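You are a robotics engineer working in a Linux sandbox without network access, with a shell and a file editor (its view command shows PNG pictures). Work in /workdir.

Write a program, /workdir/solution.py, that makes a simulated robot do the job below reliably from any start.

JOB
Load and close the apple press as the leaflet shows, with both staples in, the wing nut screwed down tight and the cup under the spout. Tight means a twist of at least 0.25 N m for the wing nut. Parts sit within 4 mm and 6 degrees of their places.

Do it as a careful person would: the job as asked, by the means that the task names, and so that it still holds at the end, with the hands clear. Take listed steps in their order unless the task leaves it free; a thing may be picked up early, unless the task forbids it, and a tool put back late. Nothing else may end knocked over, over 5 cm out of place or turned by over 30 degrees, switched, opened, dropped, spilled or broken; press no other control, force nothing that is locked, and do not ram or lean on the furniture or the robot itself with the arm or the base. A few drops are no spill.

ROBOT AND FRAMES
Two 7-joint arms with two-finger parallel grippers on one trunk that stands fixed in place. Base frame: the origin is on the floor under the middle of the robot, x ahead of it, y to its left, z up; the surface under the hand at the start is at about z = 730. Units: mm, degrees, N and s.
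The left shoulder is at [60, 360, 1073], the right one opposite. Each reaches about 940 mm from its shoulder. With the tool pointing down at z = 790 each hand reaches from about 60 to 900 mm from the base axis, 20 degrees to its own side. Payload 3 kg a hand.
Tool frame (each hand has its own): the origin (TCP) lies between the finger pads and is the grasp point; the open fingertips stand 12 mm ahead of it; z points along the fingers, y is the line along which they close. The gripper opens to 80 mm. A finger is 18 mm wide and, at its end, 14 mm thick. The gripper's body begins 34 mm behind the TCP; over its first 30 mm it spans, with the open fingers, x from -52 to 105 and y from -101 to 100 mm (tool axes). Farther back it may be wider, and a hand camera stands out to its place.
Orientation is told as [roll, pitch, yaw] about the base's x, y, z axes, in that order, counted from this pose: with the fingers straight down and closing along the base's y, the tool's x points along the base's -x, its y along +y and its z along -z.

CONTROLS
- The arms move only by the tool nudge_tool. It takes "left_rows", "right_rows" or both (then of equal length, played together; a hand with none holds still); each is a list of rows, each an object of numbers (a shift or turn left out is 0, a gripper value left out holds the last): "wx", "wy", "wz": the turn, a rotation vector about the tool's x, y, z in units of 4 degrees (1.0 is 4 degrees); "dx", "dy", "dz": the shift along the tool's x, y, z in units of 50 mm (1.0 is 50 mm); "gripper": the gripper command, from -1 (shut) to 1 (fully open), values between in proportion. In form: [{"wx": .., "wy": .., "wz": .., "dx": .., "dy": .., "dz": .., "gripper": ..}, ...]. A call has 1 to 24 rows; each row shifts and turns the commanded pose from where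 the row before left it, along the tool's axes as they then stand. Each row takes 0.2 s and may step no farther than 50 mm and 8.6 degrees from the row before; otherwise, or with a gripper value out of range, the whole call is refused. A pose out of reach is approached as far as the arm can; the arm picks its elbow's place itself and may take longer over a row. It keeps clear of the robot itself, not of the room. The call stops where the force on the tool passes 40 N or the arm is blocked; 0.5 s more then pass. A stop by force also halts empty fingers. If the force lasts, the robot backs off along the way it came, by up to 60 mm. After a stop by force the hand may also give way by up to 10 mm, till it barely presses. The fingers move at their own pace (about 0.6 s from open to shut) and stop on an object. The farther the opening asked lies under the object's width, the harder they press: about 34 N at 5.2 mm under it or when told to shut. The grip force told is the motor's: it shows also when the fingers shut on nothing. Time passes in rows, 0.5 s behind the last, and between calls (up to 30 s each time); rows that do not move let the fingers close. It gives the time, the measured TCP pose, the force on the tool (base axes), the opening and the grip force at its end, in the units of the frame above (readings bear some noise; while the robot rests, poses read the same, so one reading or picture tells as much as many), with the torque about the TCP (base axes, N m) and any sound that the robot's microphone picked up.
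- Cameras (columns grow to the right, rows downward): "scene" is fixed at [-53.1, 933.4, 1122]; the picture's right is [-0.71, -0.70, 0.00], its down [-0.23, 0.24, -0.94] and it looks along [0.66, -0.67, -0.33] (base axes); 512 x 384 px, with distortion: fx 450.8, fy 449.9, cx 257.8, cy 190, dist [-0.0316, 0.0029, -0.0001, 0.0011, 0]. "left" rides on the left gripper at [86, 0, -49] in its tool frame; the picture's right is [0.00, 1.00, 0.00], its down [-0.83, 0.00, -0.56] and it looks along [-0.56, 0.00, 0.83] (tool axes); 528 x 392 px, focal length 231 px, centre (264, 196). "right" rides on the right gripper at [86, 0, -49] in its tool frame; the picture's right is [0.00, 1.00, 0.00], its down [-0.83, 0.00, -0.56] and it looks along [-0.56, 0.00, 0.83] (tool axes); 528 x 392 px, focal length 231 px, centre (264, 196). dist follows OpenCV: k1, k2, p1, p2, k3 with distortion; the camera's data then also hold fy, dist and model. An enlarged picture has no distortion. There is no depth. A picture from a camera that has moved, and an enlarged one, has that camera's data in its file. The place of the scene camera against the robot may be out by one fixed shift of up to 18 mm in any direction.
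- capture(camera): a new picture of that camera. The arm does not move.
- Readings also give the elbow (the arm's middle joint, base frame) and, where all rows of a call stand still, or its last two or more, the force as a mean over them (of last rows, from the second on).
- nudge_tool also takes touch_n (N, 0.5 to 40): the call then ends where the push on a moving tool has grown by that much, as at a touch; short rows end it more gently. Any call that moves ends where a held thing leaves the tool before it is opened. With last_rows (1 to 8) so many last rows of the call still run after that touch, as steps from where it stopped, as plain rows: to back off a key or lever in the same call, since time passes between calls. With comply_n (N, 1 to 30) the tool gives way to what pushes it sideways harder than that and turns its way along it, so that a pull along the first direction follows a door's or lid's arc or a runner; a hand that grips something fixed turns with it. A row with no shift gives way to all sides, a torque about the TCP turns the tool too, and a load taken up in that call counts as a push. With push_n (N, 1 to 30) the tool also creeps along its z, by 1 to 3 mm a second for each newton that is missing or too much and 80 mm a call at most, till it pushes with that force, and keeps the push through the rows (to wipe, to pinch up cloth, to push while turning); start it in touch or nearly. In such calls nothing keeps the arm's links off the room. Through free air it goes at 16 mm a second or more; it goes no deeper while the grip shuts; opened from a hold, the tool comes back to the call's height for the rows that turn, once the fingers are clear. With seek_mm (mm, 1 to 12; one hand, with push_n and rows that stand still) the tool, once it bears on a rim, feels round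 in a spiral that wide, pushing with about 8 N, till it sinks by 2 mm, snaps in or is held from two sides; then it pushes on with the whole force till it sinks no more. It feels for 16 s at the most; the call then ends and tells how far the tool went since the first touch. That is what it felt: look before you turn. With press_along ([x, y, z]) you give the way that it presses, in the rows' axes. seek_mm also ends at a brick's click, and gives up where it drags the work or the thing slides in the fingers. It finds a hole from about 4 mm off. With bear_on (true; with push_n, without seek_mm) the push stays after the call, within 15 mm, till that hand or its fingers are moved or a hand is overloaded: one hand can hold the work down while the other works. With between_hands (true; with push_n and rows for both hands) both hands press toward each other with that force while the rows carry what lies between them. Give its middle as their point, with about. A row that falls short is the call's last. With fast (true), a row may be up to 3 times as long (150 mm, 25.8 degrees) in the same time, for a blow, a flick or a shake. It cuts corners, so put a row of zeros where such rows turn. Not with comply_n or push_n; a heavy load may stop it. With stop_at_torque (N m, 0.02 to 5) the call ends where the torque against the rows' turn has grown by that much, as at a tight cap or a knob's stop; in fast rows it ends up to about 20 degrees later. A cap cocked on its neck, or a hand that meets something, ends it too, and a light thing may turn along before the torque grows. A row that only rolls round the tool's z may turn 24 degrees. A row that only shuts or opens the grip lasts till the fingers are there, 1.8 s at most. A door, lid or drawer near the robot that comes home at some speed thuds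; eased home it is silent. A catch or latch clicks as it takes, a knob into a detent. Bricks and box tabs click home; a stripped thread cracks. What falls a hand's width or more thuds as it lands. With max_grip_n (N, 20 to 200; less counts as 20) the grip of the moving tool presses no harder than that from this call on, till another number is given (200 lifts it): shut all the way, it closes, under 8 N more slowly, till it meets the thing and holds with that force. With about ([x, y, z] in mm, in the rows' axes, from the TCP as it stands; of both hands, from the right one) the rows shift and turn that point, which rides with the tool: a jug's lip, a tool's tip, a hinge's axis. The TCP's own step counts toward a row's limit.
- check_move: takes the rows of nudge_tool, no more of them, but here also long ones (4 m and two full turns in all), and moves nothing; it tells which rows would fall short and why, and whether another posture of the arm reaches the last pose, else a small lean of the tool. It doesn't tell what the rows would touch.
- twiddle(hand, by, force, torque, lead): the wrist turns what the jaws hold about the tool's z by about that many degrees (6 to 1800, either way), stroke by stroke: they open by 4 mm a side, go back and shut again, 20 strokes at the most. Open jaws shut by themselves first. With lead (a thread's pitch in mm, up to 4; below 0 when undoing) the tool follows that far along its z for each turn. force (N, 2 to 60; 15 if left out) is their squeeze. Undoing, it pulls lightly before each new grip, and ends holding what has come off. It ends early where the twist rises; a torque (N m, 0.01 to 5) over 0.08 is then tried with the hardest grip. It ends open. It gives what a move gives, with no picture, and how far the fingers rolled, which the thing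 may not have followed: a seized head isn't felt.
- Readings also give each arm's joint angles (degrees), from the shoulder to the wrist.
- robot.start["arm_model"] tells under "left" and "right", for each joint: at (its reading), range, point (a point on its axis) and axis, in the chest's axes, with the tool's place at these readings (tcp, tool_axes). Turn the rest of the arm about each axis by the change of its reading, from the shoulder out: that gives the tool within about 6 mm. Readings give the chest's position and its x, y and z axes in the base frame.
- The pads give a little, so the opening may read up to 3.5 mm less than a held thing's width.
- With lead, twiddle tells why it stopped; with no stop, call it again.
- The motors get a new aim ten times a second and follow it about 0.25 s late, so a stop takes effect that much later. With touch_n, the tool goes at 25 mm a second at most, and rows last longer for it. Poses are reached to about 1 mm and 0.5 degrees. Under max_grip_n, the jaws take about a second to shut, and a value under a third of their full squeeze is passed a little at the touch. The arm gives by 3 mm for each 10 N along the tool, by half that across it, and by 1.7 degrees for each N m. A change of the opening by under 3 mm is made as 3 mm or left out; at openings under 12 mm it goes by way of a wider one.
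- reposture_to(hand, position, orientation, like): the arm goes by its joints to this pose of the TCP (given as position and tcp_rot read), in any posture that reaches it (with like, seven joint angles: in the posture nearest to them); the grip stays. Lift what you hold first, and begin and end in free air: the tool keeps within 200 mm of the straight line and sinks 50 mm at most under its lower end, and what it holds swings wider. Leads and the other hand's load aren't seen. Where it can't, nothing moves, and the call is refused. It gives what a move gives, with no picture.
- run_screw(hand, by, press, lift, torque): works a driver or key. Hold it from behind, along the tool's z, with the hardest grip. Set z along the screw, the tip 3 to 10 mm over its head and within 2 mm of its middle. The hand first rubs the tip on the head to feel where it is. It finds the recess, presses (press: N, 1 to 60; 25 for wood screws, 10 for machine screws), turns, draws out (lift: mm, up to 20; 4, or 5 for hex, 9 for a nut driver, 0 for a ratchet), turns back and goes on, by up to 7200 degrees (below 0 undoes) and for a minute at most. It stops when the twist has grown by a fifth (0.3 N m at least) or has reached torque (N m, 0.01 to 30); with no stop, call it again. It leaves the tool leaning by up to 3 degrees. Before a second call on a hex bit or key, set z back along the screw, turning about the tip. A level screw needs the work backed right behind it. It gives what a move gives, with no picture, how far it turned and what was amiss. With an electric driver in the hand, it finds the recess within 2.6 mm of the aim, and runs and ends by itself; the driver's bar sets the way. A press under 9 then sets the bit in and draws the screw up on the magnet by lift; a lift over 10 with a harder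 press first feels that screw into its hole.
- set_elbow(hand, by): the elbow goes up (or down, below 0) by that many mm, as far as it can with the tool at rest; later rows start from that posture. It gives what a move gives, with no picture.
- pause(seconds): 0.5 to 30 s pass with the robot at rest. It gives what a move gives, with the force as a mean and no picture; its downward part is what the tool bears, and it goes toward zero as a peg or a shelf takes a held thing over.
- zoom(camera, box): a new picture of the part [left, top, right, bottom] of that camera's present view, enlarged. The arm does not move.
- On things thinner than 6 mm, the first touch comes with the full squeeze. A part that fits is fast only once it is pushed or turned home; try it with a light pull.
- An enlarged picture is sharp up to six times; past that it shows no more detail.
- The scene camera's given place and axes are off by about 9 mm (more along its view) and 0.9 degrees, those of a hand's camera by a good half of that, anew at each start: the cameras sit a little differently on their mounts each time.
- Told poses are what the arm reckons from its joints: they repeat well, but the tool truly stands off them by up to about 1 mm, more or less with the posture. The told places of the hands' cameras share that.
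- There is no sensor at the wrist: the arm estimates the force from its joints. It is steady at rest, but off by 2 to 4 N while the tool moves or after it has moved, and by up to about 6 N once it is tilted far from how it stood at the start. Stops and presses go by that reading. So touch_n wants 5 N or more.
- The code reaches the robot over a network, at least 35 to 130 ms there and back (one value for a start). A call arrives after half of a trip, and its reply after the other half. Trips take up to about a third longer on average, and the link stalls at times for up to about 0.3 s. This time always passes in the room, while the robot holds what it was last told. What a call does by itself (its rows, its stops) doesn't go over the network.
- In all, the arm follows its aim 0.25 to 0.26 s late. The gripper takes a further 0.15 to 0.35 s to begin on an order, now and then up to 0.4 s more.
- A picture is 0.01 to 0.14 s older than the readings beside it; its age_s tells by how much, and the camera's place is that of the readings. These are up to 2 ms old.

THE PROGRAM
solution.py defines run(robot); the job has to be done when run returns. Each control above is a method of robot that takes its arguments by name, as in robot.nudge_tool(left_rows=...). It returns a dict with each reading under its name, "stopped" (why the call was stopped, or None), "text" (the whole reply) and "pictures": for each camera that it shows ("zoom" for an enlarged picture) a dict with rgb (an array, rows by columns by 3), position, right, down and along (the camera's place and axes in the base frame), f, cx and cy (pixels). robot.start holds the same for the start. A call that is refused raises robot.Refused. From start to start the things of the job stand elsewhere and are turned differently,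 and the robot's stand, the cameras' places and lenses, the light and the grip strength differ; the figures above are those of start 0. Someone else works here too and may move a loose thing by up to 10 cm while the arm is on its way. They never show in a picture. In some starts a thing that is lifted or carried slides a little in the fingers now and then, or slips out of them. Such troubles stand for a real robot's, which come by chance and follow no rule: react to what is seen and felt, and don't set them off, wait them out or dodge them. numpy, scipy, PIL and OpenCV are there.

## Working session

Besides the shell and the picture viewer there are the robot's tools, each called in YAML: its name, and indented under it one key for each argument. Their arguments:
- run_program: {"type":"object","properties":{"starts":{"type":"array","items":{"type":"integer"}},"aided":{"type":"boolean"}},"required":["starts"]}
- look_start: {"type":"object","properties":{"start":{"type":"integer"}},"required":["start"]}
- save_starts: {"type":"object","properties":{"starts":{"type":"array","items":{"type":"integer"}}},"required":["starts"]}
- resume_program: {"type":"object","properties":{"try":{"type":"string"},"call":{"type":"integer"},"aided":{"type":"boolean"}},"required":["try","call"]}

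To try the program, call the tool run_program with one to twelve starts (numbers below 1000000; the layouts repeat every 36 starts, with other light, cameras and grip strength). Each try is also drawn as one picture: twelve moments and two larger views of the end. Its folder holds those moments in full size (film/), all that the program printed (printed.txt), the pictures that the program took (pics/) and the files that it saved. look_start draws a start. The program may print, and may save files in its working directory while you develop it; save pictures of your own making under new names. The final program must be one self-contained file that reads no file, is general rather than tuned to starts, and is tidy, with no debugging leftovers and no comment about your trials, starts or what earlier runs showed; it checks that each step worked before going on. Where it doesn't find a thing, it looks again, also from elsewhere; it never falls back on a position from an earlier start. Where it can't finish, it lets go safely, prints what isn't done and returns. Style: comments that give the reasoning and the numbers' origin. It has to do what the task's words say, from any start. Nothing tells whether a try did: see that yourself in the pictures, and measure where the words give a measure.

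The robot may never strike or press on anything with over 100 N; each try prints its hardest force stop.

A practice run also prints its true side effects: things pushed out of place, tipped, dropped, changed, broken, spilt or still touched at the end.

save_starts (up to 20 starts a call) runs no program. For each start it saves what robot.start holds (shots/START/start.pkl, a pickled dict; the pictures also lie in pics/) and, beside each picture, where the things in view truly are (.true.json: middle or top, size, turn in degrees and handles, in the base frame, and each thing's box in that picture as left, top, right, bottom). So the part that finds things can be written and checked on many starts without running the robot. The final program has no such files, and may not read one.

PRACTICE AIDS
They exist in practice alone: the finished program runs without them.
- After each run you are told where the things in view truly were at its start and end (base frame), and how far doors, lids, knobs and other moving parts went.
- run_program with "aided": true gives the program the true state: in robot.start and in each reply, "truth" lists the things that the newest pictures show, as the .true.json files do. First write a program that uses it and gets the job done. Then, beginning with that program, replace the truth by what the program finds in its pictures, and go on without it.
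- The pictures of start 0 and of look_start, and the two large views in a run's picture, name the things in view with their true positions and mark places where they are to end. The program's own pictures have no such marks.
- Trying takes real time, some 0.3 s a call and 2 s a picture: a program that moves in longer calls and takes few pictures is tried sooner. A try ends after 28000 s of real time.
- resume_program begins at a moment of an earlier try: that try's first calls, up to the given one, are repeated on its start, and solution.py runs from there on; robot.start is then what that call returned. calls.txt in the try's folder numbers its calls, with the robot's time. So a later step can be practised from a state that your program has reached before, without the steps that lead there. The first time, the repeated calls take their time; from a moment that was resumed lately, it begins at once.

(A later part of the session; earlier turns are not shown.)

```bash
cd /workdir && cat dev/src/30_planning.py | head -330
```

```text
# ---------------------------------------------------------------- reach and room

WRIST = 207.0  # behind the TCP, from the arm's model
# Balls of 62 mm radius cover wrist and forearm with some 10 mm to spare:
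# so far towards the elbow, and so far to the side of its shell.
BULK, BALLS = 62.0, np.array([(0, 0), (0, 70), (75, 70), (150, 40), (220, 0), (300, 0)])
IMPOSSIBLE = 50.0  # the cost of a frame that the arm cannot reach


class Arm:
    """The arm's kinematics from robot.start["arm_model"], for many postures at a time."""

    def __init__(self, start, hand):
        model = start["arm_model"][hand]
        chest = frame(start["chest position"], np.array(start["chest axes"]).T)
        self.at = np.array(model["at"], float)
        self.low, self.high = np.array(model["range"], float).T
        self.low[3] = 36  # the elbow's bend at which the arm is fully stretched
        self.points = apply(chest, model["point"])
        self.axes = np.array(model["axis"]) @ chest[:3, :3].T
        self.axes /= norm(self.axes, axis=1)[:, None]
        self.tool = chest @ frame(model["tcp"], Rotation.from_matrix(np.array(model["tool_axes"]).T).as_matrix())
        self.shoulder = self.points[0]
        mirror = np.sign(self.axes[4] @ (self.points[5] - self.points[3]))  # the two arms are mirror images
        self.balls = mirror * BALLS * [-1, 1]
        self.columns = np.array([apply(chest, start["arm_model"][side]["point"][0])[:2] for side in HANDS])
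        self.easy = np.array([0, 10, 0, 110, 0, 70, (self.low[6] + self.high[6]) / 2])  # elbow up, tool down

    def forward(self, joints):
        """The tool's frame, and a point and the direction of each joint's axis."""
        turn, shift = np.tile(np.eye(3), (len(joints), 1, 1)), np.zeros((len(joints), 3))
        points, axes = [], []
        for point, axis, angle in zip(self.points, self.axes, np.radians(joints - self.at).T):
            points.append(turn @ point + shift)
            axes.append(turn @ axis)
            cross = np.cross(np.eye(3), axis)
            turn = turn @ (np.eye(3) + np.sin(angle)[:, None, None] * cross
                           + (1 - np.cos(angle))[:, None, None] * (cross @ cross))
            shift = points[-1] - turn @ point
        tool = np.tile(np.eye(4), (len(joints), 1, 1))
        tool[:, :3, :3], tool[:, :3, 3] = turn @ self.tool[:3, :3], turn @ self.tool[:3, 3] + shift
        return tool, np.stack(points, 1), np.stack(axes, 1)

    def clear(self, tools):
        """Whether hand and wrist keep off the columns, 180 mm thick, that the two arms stand on."""
        probes = np.array([[0, 100, -70], [0, -100, -70], [110, 0, -50], [0, 0, -WRIST], [0, 0, -WRIST - 70]])
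        points = np.einsum("nij,kj->nki", tools[:, :2, :3], probes) + tools[:, None, :2, 3]
        return (norm(points[:, :, None] - self.columns, axis=3).min(2) > [135, 135, 135, 195, 185]).all(1)

    def approach(self, joints, goals, rounds, relax=0.0):
        """Damped least squares towards the goals; relax eases the posture meanwhile.

        Gives the joints and what is left of the way in mm (a degree counts as 5 mm).
        """
        for left in range(rounds, -1, -1):
            tool, points, axes = self.forward(joints)
            turn = Rotation.from_matrix(goals[:, :3, :3] @ tool[:, :3, :3].transpose(0, 2, 1)).as_rotvec()
            error = np.hstack([(goals[:, :3, 3] - tool[:, :3, 3]) / 300, turn])
            if left == 0:
                return joints, np.where(self.clear(goals), 300 * norm(error, axis=1), np.inf)
            jacobian = np.concatenate([np.cross(axes, tool[:, None, :3, 3] - points) / 300, axes], 2)
            stuck = np.minimum(joints - self.low, self.high - joints) < 0.5
            pull = np.zeros_like(joints)
            if left > 3:  # the last rounds are left to the goal alone
                near = np.clip(25 - (joints - self.low), 0, 25) - np.clip(25 - (self.high - joints), 0, 25)
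                pull = relax * np.radians((self.easy - joints) * [0.1, 0.3, 1, 0, 0.15, 0.1, 0] + near)
            weighted = jacobian * np.where(stuck, 0.1, 1)[..., None]
            wanted = error - np.einsum("nji,nj->ni", jacobian, pull)
            gram = jacobian.transpose(0, 2, 1) @ weighted + 3e-4 * np.eye(6)
            step = np.degrees(pull + (weighted @ np.linalg.solve(gram, wanted[..., None]))[..., 0])
            step *= np.minimum(1, 20 / (np.abs(step).max(1, keepdims=True) + 1e-9))
            joints = np.clip(joints + step, self.low, self.high)

    def strain(self, joints, miss, relief):
        """0 for an easy posture, more near the joints' ends or with the forearm near a thing, else infinite."""
        # The robot's control picks the elbow's place itself, so a joint is wanted some 25 degrees from its ends.
        room = np.minimum(joints - self.low, self.high - joints)
        tight = (np.clip(1 - room / [25, 25, 25, 22, 25, 25, 25], 0, 1) ** 2).max(1)
        elbow_out = np.abs(np.sin(np.radians(joints[:, 1])) * np.sin(np.radians(joints[:, 2])))
        _, points, axes = self.forward(joints)
        gap = relief.distance(points[:, 5, None] + self.balls @ axes[:, 4:6]).min(1) - BULK
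        near = 3 * np.clip(1 - gap / 45, 0, 1) ** 2 + np.clip(10 - gap, 0, 14)
        cost = 3 * tight + 1.5 * elbow_out + (joints[:, 4] / 120) ** 2 + near
        return np.where((miss < 1.5) & (room.min(1) > 1.5) & (gap > -4), cost, np.inf)

    def solve(self, goals, relief):
        """An elbow-up posture for each goal, and its strain."""
        goals = np.asarray(goals)
        wrist = goals[:, :3, 3] - WRIST * goals[:, :3, 2] - self.shoulder
        bearing = np.degrees(np.arctan2(wrist[:, 1], wrist[:, 0]))
        heading = np.degrees(np.arctan2(-goals[:, 0, 1], goals[:, 1, 1]))
        seed = np.tile(self.easy, (len(goals), 1))
        seed[:, 0] = bearing * np.sign(self.axes[0, 2])
        seed[:, 6] += wrap((heading - bearing) * np.sign(self.axes[6, 2]) - self.easy[6])
        joints, miss = self.approach(np.clip(seed, self.low + 5, self.high - 5), goals, 30, relax=0.3)
        return joints, self.strain(joints, miss, relief)

    def follow(self, joints, paths, relief):
        """The last postures and all strains along paths of frames, moving as little as the robot's control does."""
        joints, strains = np.broadcast_to(joints, (len(paths), 7)), []
        for goals in np.asarray(paths).transpose(1, 0, 2, 3):
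            joints, miss = self.approach(joints, goals, 3)
            strains.append(self.strain(joints, miss, relief))
        return joints, np.stack(strains, 1)

    def best_way(self, joints, start, path, relief, load):
        """The easiest way from start to a path that the arm then follows: its cost, its frames, the last posture."""
        ways, costs = zip(*ways_over(relief, start, path[0], load))
        postures, strains = self.follow(joints, [way + path for way in ways], relief)
        beyond = np.isinf(strains)
        strains[beyond] = 0
        costs = costs + IMPOSSIBLE * beyond.sum(1) + strains[:, -len(path):].max(1) + 0.3 * strains.max(1)
        best = costs.argmin()
        return costs[best], ways[best], postures[best]

    def roll_room(self, joints):
        """How far the tool can still roll forwards about its z, till the last joint is 30 degrees from its end."""
        forwards = self.axes[6] @ self.tool[:3, 2] > 0
        return (self.high[6] - joints[6] if forwards else joints[6] - self.low[6]) - 30

    def gate(self, pose):
        """A frame turned like this one, within easy reach and 110 mm above the screw."""
        wrist = (pose[:3, 3] - WRIST * pose[:3, 2] - self.shoulder)[:2]
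        pull = wrist * (np.clip(norm(wrist), 330, 520) / norm(wrist) - 1)  # the elbow is half bent there
        return shifted(at_height(pose, TABLE + SCREW_TOP + 110), *pull)

    def ahead(self, pose):
        """The frame swung about the shoulder till the wrist is straight ahead of it, well away from the trunk."""
        x, y, _ = pose[:3, 3] - WRIST * pose[:3, 2] - self.shoulder
        return upright(*self.shoulder, -np.degrees(np.arctan2(y, x))) @ frame(-self.shoulder) @ pose


class Relief:
    """The heights of all things over a grid. Grips come and go vertically, so this is all they need."""

    CELL = 2.0
    CORNER = np.array([-200.0, -1100.0])  # the grid covers what the hands reach in front of the robot
    SHAPE = (750, 1250)

    def __init__(self, things):
        self.heights = np.full(self.SHAPE, TABLE, np.float32)
        self.grown = {}
        for thing in things:
            for solid in thing.kind.shape.solids:
                self.add(solid, thing.pose)
        self.tree = cKDTree(np.vstack([np.zeros((0, 3))] + [apply(thing.pose, thing.kind.points) for thing in things]))

    def add(self, solid, pose):
        cells = (apply(pose, solid.corners)[:, :2] - self.CORNER) / self.CELL
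        low = np.clip(np.floor(cells.min(0)).astype(int), 0, self.SHAPE)
        high = np.clip(np.ceil(cells.max(0)).astype(int) + 1, 0, self.SHAPE)
        grid = np.mgrid[low[0]:high[0], low[1]:high[1]].transpose(1, 2, 0) * self.CELL + self.CORNER
        planes = solid.planes @ inv(pose)
        level = -(grid @ planes[:, :2].T + planes[:, 3]) / (planes[:, 2] + 1e-9)
        top, bottom = level[..., planes[:, 2] >= -1e-9].min(-1), level[..., planes[:, 2] < -1e-9].max(-1)
        patch = self.heights[low[0]:high[0], low[1]:high[1]]
        np.maximum(patch, np.where(top >= bottom, top, 0), out=patch, casting="unsafe")

    def distance(self, points):
        """How far the points are from the table or the nearest thing."""
        return np.minimum(self.tree.query(points, distance_upper_bound=2 * BULK)[0], points[..., 2] - TABLE)

    def under(self, points, margin):
        """The greatest height within margin of each point, sideways."""
        if margin not in self.grown:
            size = 2 * int(round(margin / self.CELL)) + 1
            self.grown[margin] = cv2.dilate(self.heights, cv2.getStructuringElement(cv2.MORPH_ELLIPSE, (size, size)))
        cells = np.clip(np.rint((points[..., :2] - self.CORNER) / self.CELL), 0, np.subtract(self.SHAPE, 1)).astype(int)
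        return self.grown[margin][cells[..., 0], cells[..., 1]]

    def clearance(self, poses, points, margin):
        """For each pose, how high its points stay above all that is within margin of them sideways."""
        clouds = (apply(pose, points) for pose in poses)
        return np.array([(cloud[:, 2] - self.under(cloud, margin)).min() for cloud in clouds])

    def crowding(self, tool, opening):
        """0 where the hand has ample room, more where it has little, infinite where it does not fit.

        Things are measured to about 1 mm and the arm adds as much, so less room than that costs the most.
        """
        if (self.clearance([tool], finger_points(opening), 0)[0] < 0.5
                or self.clearance([tool], HOUSING_POINTS, 2)[0] < 2):
            return np.inf
        tight = [self.clearance([tool], finger_points(opening), 2)[0] < 0.5,
                 self.clearance([tool], finger_points(opening), 4)[0] < 0.5,
                 self.clearance([tool], HOUSING_POINTS, 6)[0] < 4,
                 self.clearance([tool], HOUSING_POINTS, 12)[0] < 4]
        return float(np.dot(tight, [1.0, 0.5, 1.0, 0.4]))


# ---------------------------------------------------------------- planning a transfer

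HOVER = 60.0  # the look before a grip is taken from this far above it
APPROACH = 50.0  # and the hand feels its way in from this far
LIFT = 40.0  # a part is lifted straight by this much; that draws a staple out of its holder
RELEASE = 8.0  # the jaws open by this much to let go
OPENINGS = (26.0, 12.0)  # and by this much more than the part's width to take it
DETOUR = 2.5  # the cost of putting a part down on the way, on the scale of strain and crowding
AWKWARD = 6.5  # a detour is weighed once the straight transfer costs more than this
DESPERATE = 16.0  # and dragging once that does too
FRICTION = 0.45  # of wood or cloth on a table top
MEETING_POINTS = ((490, -60, TABLE + 180), (490, -30, TABLE + 280), (490, 0, TABLE + 380))  # both arms reach here
WAIT = 220.0  # the hands wait this far back from where they meet
# A way at best stays above the tallest loose part wherever that may stand. For more cost it
# goes as high as the screw, for the forearm's sake, or hugs the table, for the reach's.
FLOORS = ((TABLE + BASKET_HEIGHT, 0.0), (TABLE + SCREW_TOP, 0.3), (TABLE, 0.8))


class Goal:
    """A pose for a part and the way in to it: on the table, or at a place, riding with the stand."""

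    def __init__(self, pose, place=None, stand=None):
        self.own, self.place, self.stand = pose, place, stand
        self.entry, self.rise, self.fall = (place.entry, place.rise, place.fall) if place else ((0, 0), LIFT, 0.0)

    def at(self, x=0.0, y=0.0, z=0.0):
        return (self.stand.pose if self.place else np.eye(4)) @ shifted(self.own, x, y, z)

    def above(self):
        return self.at(z=self.rise)

    def outside(self):
        return self.at(*self.entry, self.rise)

    def crowding(self, grip, relief):
        """The worst crowding of the hand where it lets go and on its level way in."""
        cost = relief.crowding(self.at(z=self.fall) @ grip.tool, min(grip.span + RELEASE, 80))
        for share in np.linspace(1, 0, int(norm(self.entry) / 8), endpoint=False):
            if np.isfinite(cost):
                tool = self.at(*share * np.array(self.entry), self.rise) @ grip.tool
                cost = max(cost, relief.crowding(tool, grip.span))
        return cost

    def paths(self, start, grip, load, relief):
        """The tool's paths from a grip at start to the release, with their costs."""
        for way, cost in ways_over(relief, shifted(start, z=LIFT), self.outside() @ grip.tool, load):
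            yield [*way, self.above() @ grip.tool, self.at() @ grip.tool], cost


class Drag(Goal):
    """A pose to which a part is drawn over the table, by shut fingers that bear on its top."""

    def paths(self, start, grip, load, relief):
        path = [between(start, self.at() @ grip.tool, share) for share in np.linspace(0.1, 1, 10)]
        if all(np.isfinite(relief.crowding(tool, 0)) for tool in path):
            yield path, 0.0


class Flip(Goal):
    """A pose to which the plate is rolled over, held by its rim, if it lies upside down."""

    def way(self, start):
        """Under the rim, over the top with the disc hanging 12 mm clear, and down till its far rim meets the table."""
        ahead = facing(start)
        under = shifted(start, *14 * ahead)
        across = (self.own[:3, 3] + 36 * ahead - under[:3, 3]) * [1, 1, 0]  # the plate ends 36 mm behind the TCP
        over = []
        for share in np.linspace(0, 1, 9):
            # The far rim hangs 95 mm from the TCP, which starts 45 mm above the table.
            up = 95 * np.cos(np.radians(SCOOP * (1 - 2 * share))) + 12 - 45
            roll = rot(2 * SCOOP * share * np.cross(ahead, [0, 0, -1]))
            over.append(frame(under[:3, 3] + share * across + [0, 0, up], roll @ start[:3, :3]))
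        return [under, *over, shifted(over[-1], z=-12)]

    def paths(self, start, grip, load, relief):
        yield self.way(start), 0.0


class Meeting(Goal):
    """A pose in the air at which the other hand takes a part over, to carry it onward to a goal or the table."""

    def __init__(self, pose, giving, hand, grip, onward):
        super().__init__(pose)
        self.hand, self.grip, self.onward = hand, grip, onward
        self.back = -WAIT * (pose @ giving.tool)[:3, 2]

    def above(self):
        return self.at(*self.back / 2)

    def outside(self):
        return self.at(*self.back)


@dataclass
class Plan:
    """One transfer: a hand takes a thing with a grip and carries it to a goal."""

    hand: str
    thing: Thing
    grip: Grip
    opening: float
    goal: Goal
    cost: float
    strain: float = 0.0
    joints: np.ndarray = None  # at the start of the path
    path: list = None  # of the tool, from above the grip to the release


def ways_over(relief, start, end, load):
    """Ways up, across and down again, with their costs.

    They turn either way round and keep the hand and the points of its load 16 mm clear of all things.
    """
    points = np.vstack([HOUSING_POINTS, load])
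    short = yaw_of(frame(axes=end[:3, :3] @ start[:3, :3].T))
    for turn in [short] + [short - np.sign(short) * 360] * int(abs(short) > 25):
        rest = frame(end[:3, 3], rot([0, 0, -turn]) @ end[:3, :3])
        line = [between(start, rest, share) for share in np.linspace(0, 1, 49)]
        line = [frame(pose[:3, 3], rot([0, 0, k / 48 * turn]) @ pose[:3, :3]) for k, pose in enumerate(line)]
        gaps = relief.clearance(line, points, 16)
        lowest = np.array([(points @ pose[2, :3]).min() + pose[2, 3] for pose in line])
        for floor, cost in FLOORS:
            heights = np.array(line)[:, 2, 3] + np.maximum(16 - np.minimum(gaps, lowest - floor), 0)
            # Every fourth frame is kept, as high as its neighbours need; the way does not dip in between.
            knots = np.maximum(np.array(line)[::4, 2, 3],
                               maximum_filter1d(np.where(heights > np.array(line)[:, 2, 3], heights, 0), 9)[::4])
            hump = np.minimum(np.maximum.accumulate(knots), np.maximum.accumulate(knots[::-1])[::-1])
            way = [at_height(pose, z) for pose, z in zip(line[::4], hump)]
            yield [between(start, way[0], 0.5), *way, between(way[-1], end, 0.5), end], cost + abs(turn) / 360


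def load_of(kind, held, width):
    """The points of the fingers and of what they hold, in the tool's frame."""
    return np.vstack([apply(held, kind.points), finger_points(width)])


def backed(tool, distance):
    return tool @ frame((0, 0, -distance))
```

```bash
cd /workdir && cat dev/src/30_planning.py | tail -n +331
```

```text
def hands_clash(first, first_width, second, second_width, margin):
    """Whether two hands on one part come within margin of each other, also while one opens and backs away."""
    near = HOUSING_POINTS[HOUSING_POINTS[:, 2] > -130]
    for still, still_width, moving, width in ((first, first_width, second, second_width),
                                              (second, second_width, first, first_width)):
        for back, extra in ((0, 0), (0, OPENINGS[1]), (12, OPENINGS[1]), (30, OPENINGS[1]), (60, OPENINGS[1])):
            points = apply(inv(still) @ backed(moving, back), np.vstack([near, finger_points(width + extra)]))
            if in_hand(points, still_width, margin).any():
                return True
    return False


@cache
def go_together(giving, taking):
    return not hands_clash(giving.tool, giving.width, taking.tool, taking.width, 5.0)


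class Planner:
    """Picks hand, grip and way. A choice is a pair of a hand and a grip."""

    def __init__(self, arms):
        self.arms = arms

    def choose(self, things, parts, goals, table):
        """Plans that bring one of the parts to one of the goals, or a stage towards it."""
        kind = parts[0].kind
        direct = self.gives(goals, kind.upright.choices, Relief(besides(things, *parts)))
        plans, stages = [], {}
        for part in parts:
            relief = Relief(besides(things, part))
            takes = {(hand, grip): take for (hand, grip), take in self.takes_of(part, part.rest.choices, things).items()
                     if not grip.skew or relief.clearance([grip.swung(part.pose)], kind.points, 4)[0] > -1}
            gives = direct if part.rest is kind.upright else self.meetings(part, direct, relief)
            plans += self.route(self.pair(part, takes, gives or self.flips(part, takes, relief, table)), relief)
            stages[part] = takes, gives, relief
        if min((plan.cost for plan in plans), default=np.inf) > AWKWARD:
            plans += [plan for part in parts for plan in self.via_table(part, *stages[part], table)]
        if direct and min((plan.cost for plan in plans), default=np.inf) > DESPERATE:
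            plans += [plan for part in parts for plan in self.drags(part, things, stages[part][2], table)]
        return plans

    def strains(self, choices, tools, relief):
        """For each choice, the worst strain among its tool frames."""
        strains = np.full(len(choices), np.inf)
        for hand, arm in self.arms.items():
            own = [i for i, choice in enumerate(choices) if choice[0] == hand]
            if own:
                _, each = arm.solve(np.concatenate([tools[i] for i in own]), relief)
                strains[own] = each.reshape(len(own), -1).max(1)
        return strains

    def takes(self, poses, choices, relief):
        """For a part at each of the poses, {choice: (opening, cost)} of the choices that fit."""
        options, tools = [], []
        for index, pose in enumerate(poses):
            fits = {grip: self.opening(pose, grip, relief) for grip in {grip: None for _, grip in choices}}
            for choice in choices:
                if fits[choice[1]]:
                    options.append((index, choice, *fits[choice[1]]))
                    tools.append([shifted(pose @ choice[1].tool, z=z) for z in (0, HOVER)])
        found, strains = [{} for _ in poses], self.strains([option[1] for option in options], tools, relief)
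        for (index, choice, opening, cost), strain in zip(options, strains):
            if np.isfinite(strain):
                found[index][choice] = opening, cost + strain
        return found

    def takes_of(self, part, choices, things):
        """Like takes, for a part where it lies. If that is askew, the hand comes in along the part's own vertical."""
        if not part.askew:
            return self.takes([part.pose], choices, Relief(things))[0]
        alone = Thing(part.kind, part.rest.at(0, 0, TABLE + 200, 0))
        own = Relief([alone])
        choices = [choice for choice in choices if self.opening(alone.pose, choice[1], own)]
        poses = [shifted(part.pose, *far * part.up) for far in np.linspace(0, APPROACH, 4)]
        takes, *above = self.takes(poses, choices, Relief(besides(things, part)))
        return {choice: take for choice, take in takes.items()
                if all(choice in others and others[choice][0] >= take[0] for others in above)}

    @staticmethod
    def opening(pose, grip, relief):
        """The widest opening with which the grip fits, and its cost; None if it does not fit."""
        for extra in OPENINGS:
            opening = min(80.0, grip.span + extra) if grip.width else 0.0
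            cost = relief.crowding(pose @ grip.tool, opening)
            if np.isfinite(cost):
                return opening, grip.cost + cost + (OPENINGS[0] - extra) / 20
        return None

    def gives(self, goals, choices, relief):
        """{choice: [(goal, cost)]} of the choices that can put a part down at one of the goals."""
        options, tools = [], []
        for goal in goals:
            fits = {grip: goal.crowding(grip, relief) for grip in {grip: None for _, grip in choices}
                    if grip.exact or not goal.place}
            for choice in choices:
                if np.isfinite(fits.get(choice[1], np.inf)):
                    options.append((choice, goal, fits[choice[1]]))
                    tools.append([goal.at() @ choice[1].tool, shifted(goal.outside() @ choice[1].tool, z=20)])
        found, strains = {}, self.strains([option[0] for option in options], tools, relief)
        for (choice, goal, cost), strain in zip(options, strains):
            if np.isfinite(strain):
                found.setdefault(choice, []).append((goal, cost + strain))
        return found

    @staticmethod
    def pair(thing, takes, gives):
        return [Plan(choice[0], thing, choice[1], opening, goal, cost + more)
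                for choice, (opening, cost) in takes.items() for goal, more in gives.get(choice, [])]

    def route(self, plans, relief, tries=20):
        """Those of the cheapest plans for one thing whose whole path the arm can follow."""
        routed = []
        for hand, arm in self.arms.items():
            tried = []
            for plan in sorted((plan for plan in plans if plan.hand == hand), key=lambda plan: plan.cost)[:tries]:
                take = plan.thing.pose @ plan.grip.tool
                load = load_of(plan.thing.kind, inv(plan.grip.tool), plan.grip.span)
                tried += [replace(plan, cost=plan.cost + cost, path=[shifted(take, z=HOVER), take, *path])
                          for path, cost in plan.goal.paths(take, plan.grip, load, relief)]
            if tried:
                starts, _ = arm.solve([plan.path[0] for plan in tried], relief)
                strains = arm.follow(starts, [plan.path for plan in tried], relief)[1].max(1)
                routed += [replace(plan, joints=start, strain=strain, cost=plan.cost + strain)
                           for plan, start, strain in zip(tried, starts, strains) if np.isfinite(strain)]
        return routed

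    def via_table(self, thing, takes, gives, relief, table):
        """The first legs of transfers in which the thing is put down on a free spot and taken anew."""
        onward = {choice: min(cost for _, cost in found) for choice, found in gives.items()}
        first = best_choices({choice: cost for choice, (_, cost) in takes.items()})
        goals, later = table_goals(thing.kind, thing.rest, relief, table), {}
        for goal, retakes in zip(goals, self.takes([goal.at() for goal in goals], best_choices(onward), relief)):
            if thing.rest is STAPLE.upright:
                later[goal] = 4 * DETOUR  # it falls over there, and has to be handed over
            elif retakes:
                second_leg = min(cost + onward[choice] for choice, (_, cost) in retakes.items())
                later[goal] = DETOUR * (1 + thing.detours) + second_leg
        plans = self.pair(thing, takes, self.gives(list(later), first, relief))
        return self.route([replace(plan, cost=plan.cost + later[plan.goal]) for plan in plans], relief)

    def aside(self, things, thing, table):
        """Plans that put a thing down on a free spot."""
        relief = Relief(besides(things, thing))
        takes = self.takes_of(thing, thing.rest.choices, things)
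        first = best_choices({choice: cost for choice, (_, cost) in takes.items()})
        gives = self.gives(table_goals(thing.kind, thing.rest, relief, table), first, relief)
        return self.route(self.pair(thing, takes, self.flips(thing, takes, relief, table) or gives), relief)

    @staticmethod
    def flips(thing, takes, relief, table):
        """Like gives, for the plate upside down. It comes to lie where it was, or further back where there is room."""
        found = {}
        for choice, back in itertools.product(takes if thing.rest is PLATE.rests[1] else (), (0, 70, 140)):
            start = thing.pose @ choice[1].tool
            # As its rim rises, the closing finger first slides it ahead by up to 28 mm.
            swept = [shifted(thing.pose, *far * facing(start)) for far in range(28, -back - 1, -14)]
            goal = Flip(upright(*swept[-1][:3, 3] - [0, 0, PLATE_HEIGHT], 0))
            if (min(on_table(table, pose[:3, 3]) for pose in swept) > PLATE.shape.radius
                    and relief.clearance(swept, PLATE.points, 2).min() > -1
                    and all(np.isfinite(relief.crowding(tool, 80)) for tool in goal.way(start))):
                found.setdefault(choice, []).append((goal, DETOUR + back / 70))
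        return found

    def drags(self, thing, things, relief, table):
        """Plans that draw a thing over the table to where a grip fits it."""
        shape, middle = thing.kind.shape, thing.middle()
        corners = apply(thing.pose, shape.corners)
        length = max((thing.pose[:3, :3] * np.ptp(shape.corners, axis=0)).T * [1, 1, 0], key=norm)
        ways = np.array([rot([0, 0, turn]) @ length for turn in range(0, 360, 30)]) / norm(length)
        # The first 15 mm are not checked: the thing may touch what it has come to lie against.
        moves = [(k, shifted(thing.pose, *ways[k] * far)) for k, far in itertools.product(range(12), (30, 60, 100))
                 if relief.clearance([shifted(thing.pose, *ways[k] * step) for step in range(15, far + 10, 10)],
                                     thing.kind.points, 2).min() > -1
                 and on_table(table, middle + ways[k] * far) > shape.radius]
        retakes = self.takes([pose for _, pose in moves], thing.rest.choices, relief)
        if thing.rest is PLATE.rests[1]:
            retakes = [{choice: found[choice] for choice in self.flips(Thing(PLATE, pose), found, relief, table)}
                       for (_, pose), found in zip(moves, retakes)]
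        foot, plans = corners[corners[:, 2] < corners[:, 2].min() + 8], []
        for spot in middle + np.outer([0, 0.3, -0.3], length):
            top = Relief([thing]).under(spot, 10)
            # It tips unless its foot reaches ahead of the push and its weight by the friction times the height.
            ahead = ((foot - (2 * spot + middle) / 3) @ ways.T).max(0)
            if ahead.min() <= 0:
                continue
            grips = [Grip(*spot[:2], top + 1, heading, lean, 0, norm(spot - middle) / 30)
                     for heading, lean in itertools.product(range(0, 360, 30), (0, -20, 20, -40, 40))]
            for grip in grips:
                grip.tool, grip.rest = inv(thing.pose) @ grip.tool, thing.rest
            takes = self.takes_of(thing, list(itertools.product(HANDS, grips)), things)
            goals = [(Drag(pose), DETOUR * (3 + thing.detours) + min(cost for _, cost in found.values()))
                     for (k, pose), found in zip(moves, retakes) if found and ahead[k] > FRICTION * (top - TABLE)]
            plans += self.pair(thing, takes, dict.fromkeys(takes, goals))
        return self.route(plans, relief, tries=100)

    def free_spot(self, hand, grip, thing, relief, table):
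        """A goal on the table for a thing that is held already; a little above it if the hand does not get so low."""
        goals = table_goals(thing.kind, grip.rest, relief, table)
        for height in (0, 10, 20, 30):
            for found in self.gives([Goal(goal.at(z=height)) for goal in goals], [(hand, grip)], relief).values():
                # A way of 300 mm, or a turn of 120 degrees, costs 1.
                costs = {goal: cost + np.dot(apart(goal.at(), thing.pose), [1 / 300, 1 / 120]) for goal, cost in found}
                return min(costs, key=costs.get)
        raise Trouble(f"there is no room to put the {thing.kind.name} down", thing)

    def meetings(self, part, direct, relief):
        """Like gives, for a part that has tipped over.

        One hand cannot right it so near the table. So it hands the part over in the air, and
        the other takes it with a grip for the upright part: at best one that reaches a goal directly.
        """
        alone = Thing(part.kind, upright(0, 0, TABLE + 200, 0))
        onward, own = {}, Relief([alone])
        for hand, grip in part.kind.upright.choices:
            leads_on = (hand, grip) in direct or part.kind is not STAPLE  # a staple does not stand on the table
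            if grip.exact and leads_on and self.opening(alone.pose, grip, own):
                goal, cost = min(direct.get((hand, grip), [(None, DETOUR + 3)]), key=lambda option: option[1])
                onward[hand, grip] = goal, grip.cost + cost
        ranked, options = sorted(onward, key=lambda choice: onward[choice][1]), []
        for hand, grip in (choice for choice in part.rest.choices if choice[1].exact):
            takers = (other for other in ranked if other[0] != hand and go_together(grip, other[1]))
            for taker in itertools.islice(takers, 3):
                goal, cost = onward[taker]
                options += [((hand, grip), Meeting(pose, grip, *taker, goal), cost + (pose[2, 3] - TABLE) / 250)
                            for pose in meeting_poses(**{hand: grip.tool, taker[0]: taker[1].tool})]
        costs = np.array([cost for _, _, cost in options])
        for choices in ([choice for choice, _, _ in options],
                        [(meeting.hand, meeting.grip) for _, meeting, _ in options]):
            tools = [meeting.at() @ grip.tool for (_, meeting, _), (_, grip) in zip(options, choices)]
            costs += self.strains(choices, [[tool, backed(tool, WAIT)] for tool in tools], relief)
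        found = {}
        for index in np.argsort(costs)[:np.isfinite(costs).sum()]:
            choice, meeting, _ = options[index]
            tools = (backed(meeting.at() @ grip.tool, back)
                     for grip in (choice[1], meeting.grip) for back in (0, WAIT / 2))
            if len(found.get(choice, [])) < 2 and relief.clearance(tools, HOUSING_POINTS, 16).min() > 25:
                found.setdefault(choice, []).append((meeting, costs[index]))
        return found

    def viewpoints(self, point, relief, count=4):
        """A hand, and frames from which its camera sees the point from sides that differ."""
        tools = [frame(point, tool_axes(heading, lean)) @ frame(-CAMERA[:3, 3] - distance * SIGHT)
                 for heading, lean, distance in itertools.product(range(-180, 180, 30), (0, -18, 25), (250, 340))]
        tools = np.array(tools)[relief.clearance(tools, np.vstack([HOUSING_POINTS, finger_points(80)]), 16) > 40]
        sights, tours = tools[:, :3, :3] @ SIGHT, []
        for hand, arm in self.arms.items():
            costs = arm.solve(tools, relief)[1] + norm(tools[:, :3, 3] - point, axis=1) / 100
            chosen, total = [], 0.0
            while len(chosen) < count and np.isfinite(costs).any():
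                chosen.append(costs.argmin())
                total += costs.min()
                # A view from within some 25 degrees of a chosen one adds little.
                costs = costs + 8 * np.exp(-(norm(sights - sights[chosen[-1]], axis=1) / 0.45) ** 2)
            tours.append((total if chosen else np.inf, hand, sorted(set(chosen))))
        _, hand, chosen = min(tours)
        return hand, tools[chosen]


def meeting_poses(left, right):
    """Poses for a part at which two hands, given in its frame, come from their own sides."""
    across = Rotation.align_vectors([[0, 1, 0]], [right[:3, 2] - left[:3, 2]])[0].as_matrix()
    for spin, point in itertools.product(range(0, 360, 30), MEETING_POINTS):
        axes = rot([0, spin, 0]) @ across
        if axes[2] @ left[:3, 2] < 0.1:
            yield frame(point, axes) @ frame(-(left[:3, 3] + right[:3, 3]) / 2)


def on_table(table, point):
    """How far the point lies within the table's outline."""
    return cv2.pointPolygonTest(np.float32(table), point[:2], True)


def best_choices(costs, count=6):
    """The cheapest few choices of each hand."""
    ranked = sorted(costs, key=costs.get)
    return [choice for hand in HANDS for choice in [choice for choice in ranked if choice[0] == hand][:count]]


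def table_goals(kind, rest, relief, table, count=20):
    """Goals all ways round on spots within the table's outline, spread out and with the most room."""
    free, radius = np.zeros(Relief.SHAPE, np.uint8), kind.shape.radius
    cv2.fillConvexPoly(free, np.int32((table - Relief.CORNER) / Relief.CELL)[:, ::-1].copy(), 1)
    room = cv2.distanceTransform(free * (relief.heights <= TABLE), cv2.DIST_L2, 5) * Relief.CELL
    room, spots = np.minimum(room, radius + 90), []  # that much is enough for the gripper's body all round
    while len(spots) < count and room.max() > radius + 12:
        i, j = np.unravel_index(room.argmax(), room.shape)
        spots.append(np.array([i, j]) * Relief.CELL + Relief.CORNER)
        cv2.circle(room, (int(j), int(i)), int(110 / Relief.CELL), 0, -1)
    return [Goal(rest.at(*spot, TABLE, yaw)) for spot in spots for yaw in range(0, rest.period or 30, 30)]
```

```bash
cd /workdir && head -330 dev/src/60_job.py
```

```text
# ---------------------------------------------------------------- the job

# Where the hands survey the table from: x, y, heading and lean. From 360 mm above it, well over
# the screw, the views overlap so that each spot is seen from several sides.
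STATIONS = {"right": [(680, -300, 0, 0), (640, -60, 25, 0),
                      (450, -380, -70, 20), (450, -60, 60, 20), (560, -200, 160, 20)],
            "left": [(680, 250, 0, 0), (640, 600, 25, 0),
                     (430, 620, 70, 20), (450, 200, -60, 20), (560, 400, -160, 20)]}
OTHER_STATIONS = {"right": [(720, -160, -30, 0), (600, -460, -100, 10), (400, -220, 0, 15), (560, -20, 110, 15)],
                  "left": [(720, 440, 30, 0), (580, 720, 100, 10), (400, 420, 0, 15), (580, 120, -110, 15)]}
# The parts that are easiest to tell come first; what is known is left out of the later searches.
SEARCH_ORDER = (STAND, PLATE, NUT, BOARD, LEAFLET, HOLDER, BASKET, BAG, BLOCK, CUP, STAPLE)
MOVED = 100.0  # the most that a thing is moved by, from the task
NEARBY = 2.1 * MOVED  # one that falls may roll about as far again
SEEN, HELD, GONE = 0.45, 0.4, 0.3  # an outline's support: a thing in its place has over 0.5, bare table under 0.2
IN_HAND = [(0.8, 0.5, 0.6, 0.6, 1, 0.6), (5, 0.5, 5, 2, 6, 3)]  # spreads in the tool's axes: as gripped, and slid
ASKEW = (3, 3, 4, 4, 4, 3)  # the spread of a part that may have caught on an edge
ASKEW_FALL = 15.0  # a part that has turned in the fingers touches the table this much sooner
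OFF_SHIFT, OFF_TURN = 2.6, 4.5  # the task's 4 mm and 6 degrees, less the cameras' error
SUSPECT, STRAYED = 1.1, 1.25  # a part that others rest on is looked at closely, and put on anew, at so many times that
TIGHT = 0.8  # N m: the task's 0.25, with room for a reading that is off by 0.2
NUT_OPENING, OVER_WINGS = 56.0, 34.0  # between two strokes the fingers keep 10 mm or more off hub and wings
MOST_ATTEMPTS = 18  # for one part: transfers, stages on the way, and recoveries


def screw_gap(stand, points):
    """How near to the screw those of the points are that lie lower than its top."""
    local = apply(inv(stand.pose), points)
    return norm(local[local[:, 2] < SCREW_TOP + 8, :2], axis=1).min(initial=np.inf)


class Job:
    def __init__(self, link):
        self.hands = {name: Hand(link, name) for name in HANDS}
        self.planner = Planner({name: hand.arm for name, hand in self.hands.items()})
        self.steps = leaflet_steps()
        self.things, self.table = [], None
        self.setbacks = Counter()  # for each choice of hand and grip

    # ------------------------------------------------------------ what is where

    def all_of(self, kind):
        return [thing for thing in self.things if thing.kind is kind]

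    @property
    def stand(self):
        return self.all_of(STAND)[0]

    def press(self):
        return self.all_of(STAND) + [thing for thing in self.things if thing.place]

    def loose(self, *kinds):
        return [thing for thing in besides(self.things, *self.press()) if not kinds or thing.kind in kinds]

    def placed(self, kind):
        return any(thing.place for thing in self.all_of(kind))

    def missing(self):
        return [kind for kind in SEARCH_ORDER if len(self.all_of(kind)) < kind.count]

    def undone(self):
        """The open places of each step that is not done, in the leaflet's order."""
        steps = [besides(step, *(thing.place for thing in self.things)) for step in self.steps]
        return [places for places in steps if places]

    def step_of(self, part):
        """The number of the step that has put a part in its place; below 0 if it is loose."""
        return max((k for k, step in enumerate(self.steps) if part.place in step), default=-1)

    def relief(self, hand):
        return Relief(besides(self.things, hand.thing))

    def off_screw(self, thing):
        return norm(thing.middle()[:2] - self.stand.pose[:2, 3])

    def misfit(self, thing, place):
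        """How far a part is off its place, as a share of what is allowed."""
        errors, middle = [], thing.kind.shape.middle
        for pose in place.poses():
            own = inv(self.stand.pose @ pose) @ thing.pose
            turn = norm(rotvec(own[:3, :3])) if place.period else tilt_of(own)
            errors.append(max(norm(apply(own, middle) - middle) / OFF_SHIFT, turn / OFF_TURN))
        return min(errors)

    def adopt(self):
        """Counts the parts that sit in their places, up to the first open step. The nut has to be tight as well."""
        for places in self.undone():
            for place in places:
                for part in self.loose(place.kind):
                    if part.kind is not NUT and self.misfit(part, place) < 1:
                        part.place = place
            if besides(places, *(thing.place for thing in self.things)):
                return

    # ------------------------------------------------------------ getting about

    def travel(self, hand, path, joints=None, strain=None):
        """Brings the hand to the path's start, in a posture from which it can follow the rest."""
        arm, load, relief = hand.arm, hand.load(), self.relief(hand)
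        if joints is None:
            (joints,), (strain,) = arm.solve(path[:1], relief)
        cost, way, _ = arm.best_way(hand.joints, hand.pose, path, relief, load)
        # A change of posture swings the hand about, so with a load it is the last resort.
        if cost < (IMPOSSIBLE if hand.thing else min(strain + 1.6, IMPOSSIBLE)) and hand.reaches(way):
            return self.follow(hand, way)
        gate = arm.gate(path[0])
        cost, way, joints = arm.best_way(joints, path[0], [gate], relief, load)
        if cost >= IMPOSSIBLE:
            raise Trouble(f"the {hand.name} hand finds no way")
        self.rise(hand)
        try:
            hand.reposture(gate, joints)
        except Refusal:
            # The robot finds a way more easily from a roomy spot, elbow up, and with the fingers down in between.
            hand.move(arm.ahead(hand.pose))
            hand.raise_elbow()
            hand.reposture(frame(hand.pose[:3, 3], DOWN), arm.easy)
            hand.reposture(gate, joints)
        self.follow(hand, way[::-1] + path[:1])

    def follow(self, hand, way):
        """The stand may have been moved since it was last seen, so the hand nears the screw by feel."""
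        points = np.vstack([HOUSING_POINTS, hand.load()])
        gaps = [min([screw_gap(stand, apply(pose, points)) for stand in self.all_of(STAND)] + [MOVED + 16])
                for pose in (hand.pose, *way)]
        for wary, legs in itertools.groupby(zip(np.diff(gaps) < 0, way), key=lambda leg: leg[0]):
            # 12 N are clear of a turning arm's error in force, and well short of what shifts or tips the stand.
            options = dict(step=20.0, touch_n=12.0) if wary else dict(step=30.0, turn=7.0) if hand.thing else {}
            try:
                hand.move(*(pose for _, pose in legs), **options)
            except Trouble as trouble:
                trouble.thing = trouble.thing or (self.stand if wary else None)
                raise

    def rise(self, hand):
        gate = hand.arm.gate(hand.pose)
        _, way, _ = hand.arm.best_way(hand.joints, hand.pose, [gate], self.relief(hand), hand.load())
        hand.move(*way)

    def park(self, hand):
        """Beside its own shoulder the hand is out of the other arm's way."""
        side = np.sign(hand.arm.shoulder[1])
        pose = frame((270, 620 * side, TABLE + 430), tool_axes(-30 * side, 0))
        if apart(hand.pose, pose)[0] > 20:
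            self.travel(hand, [pose])

    def call_up(self, name):
        for hand in self.hands.values():
            if hand.name != name:
                self.park(hand)
        return self.hands[name]

    # ------------------------------------------------------------ looking

    def tour(self, name, tools):
        """The views of one hand from those of the frames that it gets to."""
        hand, views = self.call_up(name), []
        hand.jaws(80)
        for tool in tools:
            try:
                self.travel(hand, [tool])
            except Trouble as trouble:
                print(f"One view is left out: {trouble}.")
            else:
                views.append(hand.look())
        return views

    def survey(self):
        """Looks over the whole table, and again from elsewhere if something is missing."""
        views = []
        for stations in (STATIONS, OTHER_STATIONS):
            for name, spots in stations.items():
                views += self.tour(name, [frame((x, y, TABLE + 360), tool_axes(*angles)) for x, y, *angles in spots])
            if self.table is None:
                self.first_sight(views)
            else:
                self.recognise(views, WORKSPACE)
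            if not self.missing():
                return

    def first_sight(self, views):
        """The fingers show how each camera sits, the bare table its colour cast. All parts stand upright so far."""
        for hand in self.hands.values():
            own = [view for view in views if view.camera is hand.camera]
            calibrate(own, hand.camera)
            hand.camera.tint = table_tint(own)
        self.table = table_outline(views)
        for kinds in (SEARCH_ORDER[:4], SEARCH_ORDER[:-1]):
            self.find(views, [kind for kind in self.missing() if kind in kinds], WORKSPACE, fallen=False)
            # Each thing is seen from several sides, which also trims the cameras' places.
            bodies = [Body([thing], thing.slack(5)) for thing in self.things]
            refine(views, bodies + [mount(hand.camera) for hand in self.hands.values()], self.things, (4, 3, 2, 1.5))
        self.find(views, self.missing(), WORKSPACE, fallen=False)

    def find(self, views, kinds, window, fallen):
        for kind in kinds:
            seats = [self.stand.pose @ pose for places in self.undone()[:1] for place in places
                     for pose in place.poses() if place.kind is kind and self.all_of(STAND)]
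            seats += [holder.pose @ frame((0, side * HOLDER_SEAT, HOLDER_TOP - PRONG))
                      for holder in self.all_of(HOLDER) for side in (1, -1) if kind is STAPLE]
            finder = Finder(views, kind, self.things, self.table, window)
            found = finder.find(seats, fallen and bool(kind.upright.choices))  # only what is carried can fall
            self.things += found[:kind.count - len(self.all_of(kind))]

    def recognise(self, views, window):
        """Checks the things that the views show, and looks for those that are missing."""
        if self.all_of(STAND):
            self.find_press(views, window)
        for thing in self.loose():
            within = ((window[0] < thing.middle()[:2]) & (thing.middle()[:2] < window[1])).all()
            if within and self.support_of(views, thing, least=80) < SEEN:
                self.things.remove(thing)
        for part, pose in self.strays(views, STRAYED).items():
            # It has to be put on anew, and so has all that came after it.
            later = [thing for thing in self.things if self.step_of(thing) > self.step_of(part) >= 0]
            for thing in [part, *later]:
                thing.place = None
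            part.pose = pose
        self.find(views, self.missing(), window, fallen=True)
        if self.all_of(STAND):
            self.adopt()

    def strays(self, views, limit):
        """The poses of those parts of the last two steps that seem to have been pushed out of their places.

        Once the plate is on, it holds the stack down and hides it.
        """
        last, found = max(map(self.step_of, self.things), default=0), {}
        for part in [] if self.placed(PLATE) else self.press()[1:]:
            kept = part.pose
            if self.step_of(part) >= last - 1 and (self.support_of(views, part, least=80) < GONE
                                                   or self.misfit(part, part.place) > limit):
                found[part] = part.pose
            part.pose = kept
        return found

    def look_around(self, trouble):
        """Looks from several sides at the thing that a trouble was about, or at where it was last."""
        thing, others = trouble.thing, besides(self.things, trouble.thing)
        lost = isinstance(trouble, Lost) and thing in self.loose()
        if lost:
            # The hand keeps clear of where it would have come down.
            thing.pose = shifted(thing.pose, z=-max(Relief(others).clearance([thing.pose], thing.kind.points, 0)[0], 0))
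        try:
            views = self.tour(*self.planner.viewpoints(thing.middle(), Relief(self.things)))
        finally:
            self.things = others if lost else self.things
        if views:
            self.recognise(views, thing.middle()[:2] + [[-NEARBY], [NEARBY]])
        for found in self.loose(thing.kind) if isinstance(trouble, Unseen) else ():
            if norm(found.middle() - thing.middle()) < 10:
                # It is there after all, as nearly as a poor fit tells; so next time a fainter outline will do.
                found.clearness = 0.7 * thing.clearness

    def support_of(self, views, thing, least=25):
        """Measures a thing anew and tells its outline's support; 1 if too little of it is in sight to doubt it."""
        # A part on the press is half hidden, so it takes a clearly better fit to show that it has moved.
        spreads = [thing.slack(shift) for shift in ((1, 3) if thing.place else (3,))]
        share = locate(views, [thing], self.things, spreads, least=least, margin=0.08)
        if share is None:
            return 1.0
        if thing.rocks or thing.pose[2, 3] > TABLE + BASE_TOP / 2:
            askew = Thing(thing.kind, thing.pose)
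            better = locate(views, [askew], besides(self.things, thing), [ASKEW], least=least) or 0.0
            if better > share + 0.1 and (thing.rocks or askew.rest.tilt(askew.pose) > LEVEL):
                thing.pose, share = askew.pose, better
        return share / thing.clearness

    def measure_press(self, views):
        share = locate(views, self.press(), self.things, [level(0.8, 0.25), level(2.5, 1)], self.stand.pose, least=60)
        if share is not None and share < GONE:
            raise Unseen(self.stand)
        if self.placed(NUT):
            # Only the cup is left. From so low down the base's rounded edges mislead by up to 3 mm; the ring does not.
            ring = Thing(RING, self.stand.pose)
            locate(views, [ring], besides(self.things, self.stand), [level(2, 0)], least=60)
            shift = ring.pose @ inv(self.stand.pose)
            for thing in self.press():
                thing.pose = shift @ thing.pose

    def find_press(self, views, window):
        try:
            self.measure_press(views)
        except Unseen:
            guesses = Finder(views, STAND, self.loose(), self.table, window).guesses(STAND.upright, [0], 4)
            locate(views, self.press(), self.things, [level(8, 5)], starts=[self.stand.pose, *guesses])

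    def measure_held(self, hand):
        """Takes a picture, measures how the part lies in the fingers and gives the view."""
        view, thing = hand.look(), hand.thing
        if hand.grip.exact:
            # Along the line of sight a fit can wander, so it takes a much better one to show a slide.
            starts = [thing.pose, view.tool @ inv(hand.grip.tool)]
            if (locate([view], [thing], self.things, IN_HAND, view.tool, starts, margin=0.18) or 1) < HELD:
                raise Trouble(f"the {thing.kind.name} does not lie in the fingers as it was gripped")
            hand.held = inv(view.tool) @ thing.pose
        return view

    # ------------------------------------------------------------ taking and giving

    def reach_for(self, hand, plan):
        """Brings the fingers to where the plan has them, checking on the way that all is still as it was."""
        thing, grip = plan.thing, plan.grip
        self.travel(hand, plan.path, plan.joints, plan.strain)
        if not hand.reaches(plan.path[1:]):
            raise Trouble(f"the {hand.name} arm cannot follow the way for the {thing.kind.name}")
        hand.jaws(plan.opening)
        views, planned = [hand.look()], thing.middle()
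        if self.support_of(views, thing) < SEEN:
            raise Unseen(thing)
        for other in besides(self.loose(), thing):
            # 260 mm are half the gripper's body, a part's radius, and the most that the part is moved by.
            if norm(other.middle() - planned) < 260 and self.support_of(views, other, least=80) < GONE:
                raise Unseen(other)
        self.measure_press(views)
        hand.move(shifted(thing.pose @ grip.tool, *APPROACH * thing.up))
        hand.come_to(thing, grip)
        # One more look, since the thing may have been moved during the way down.
        copy = Thing(thing.kind, thing.pose)
        share = locate([hand.look()], [copy], besides(self.things, thing), [thing.slack(2)]) or 1
        if share / thing.clearness < GONE:
            raise Unseen(thing)

    def take(self, hand, thing, grip):
        if thing.kind is BLOCK and grip.exact:
            self.check_side(hand, thing, grip)
        hand.grasp(thing, grip)
        hand.move(*self.way_up(hand), step=12.0)
```

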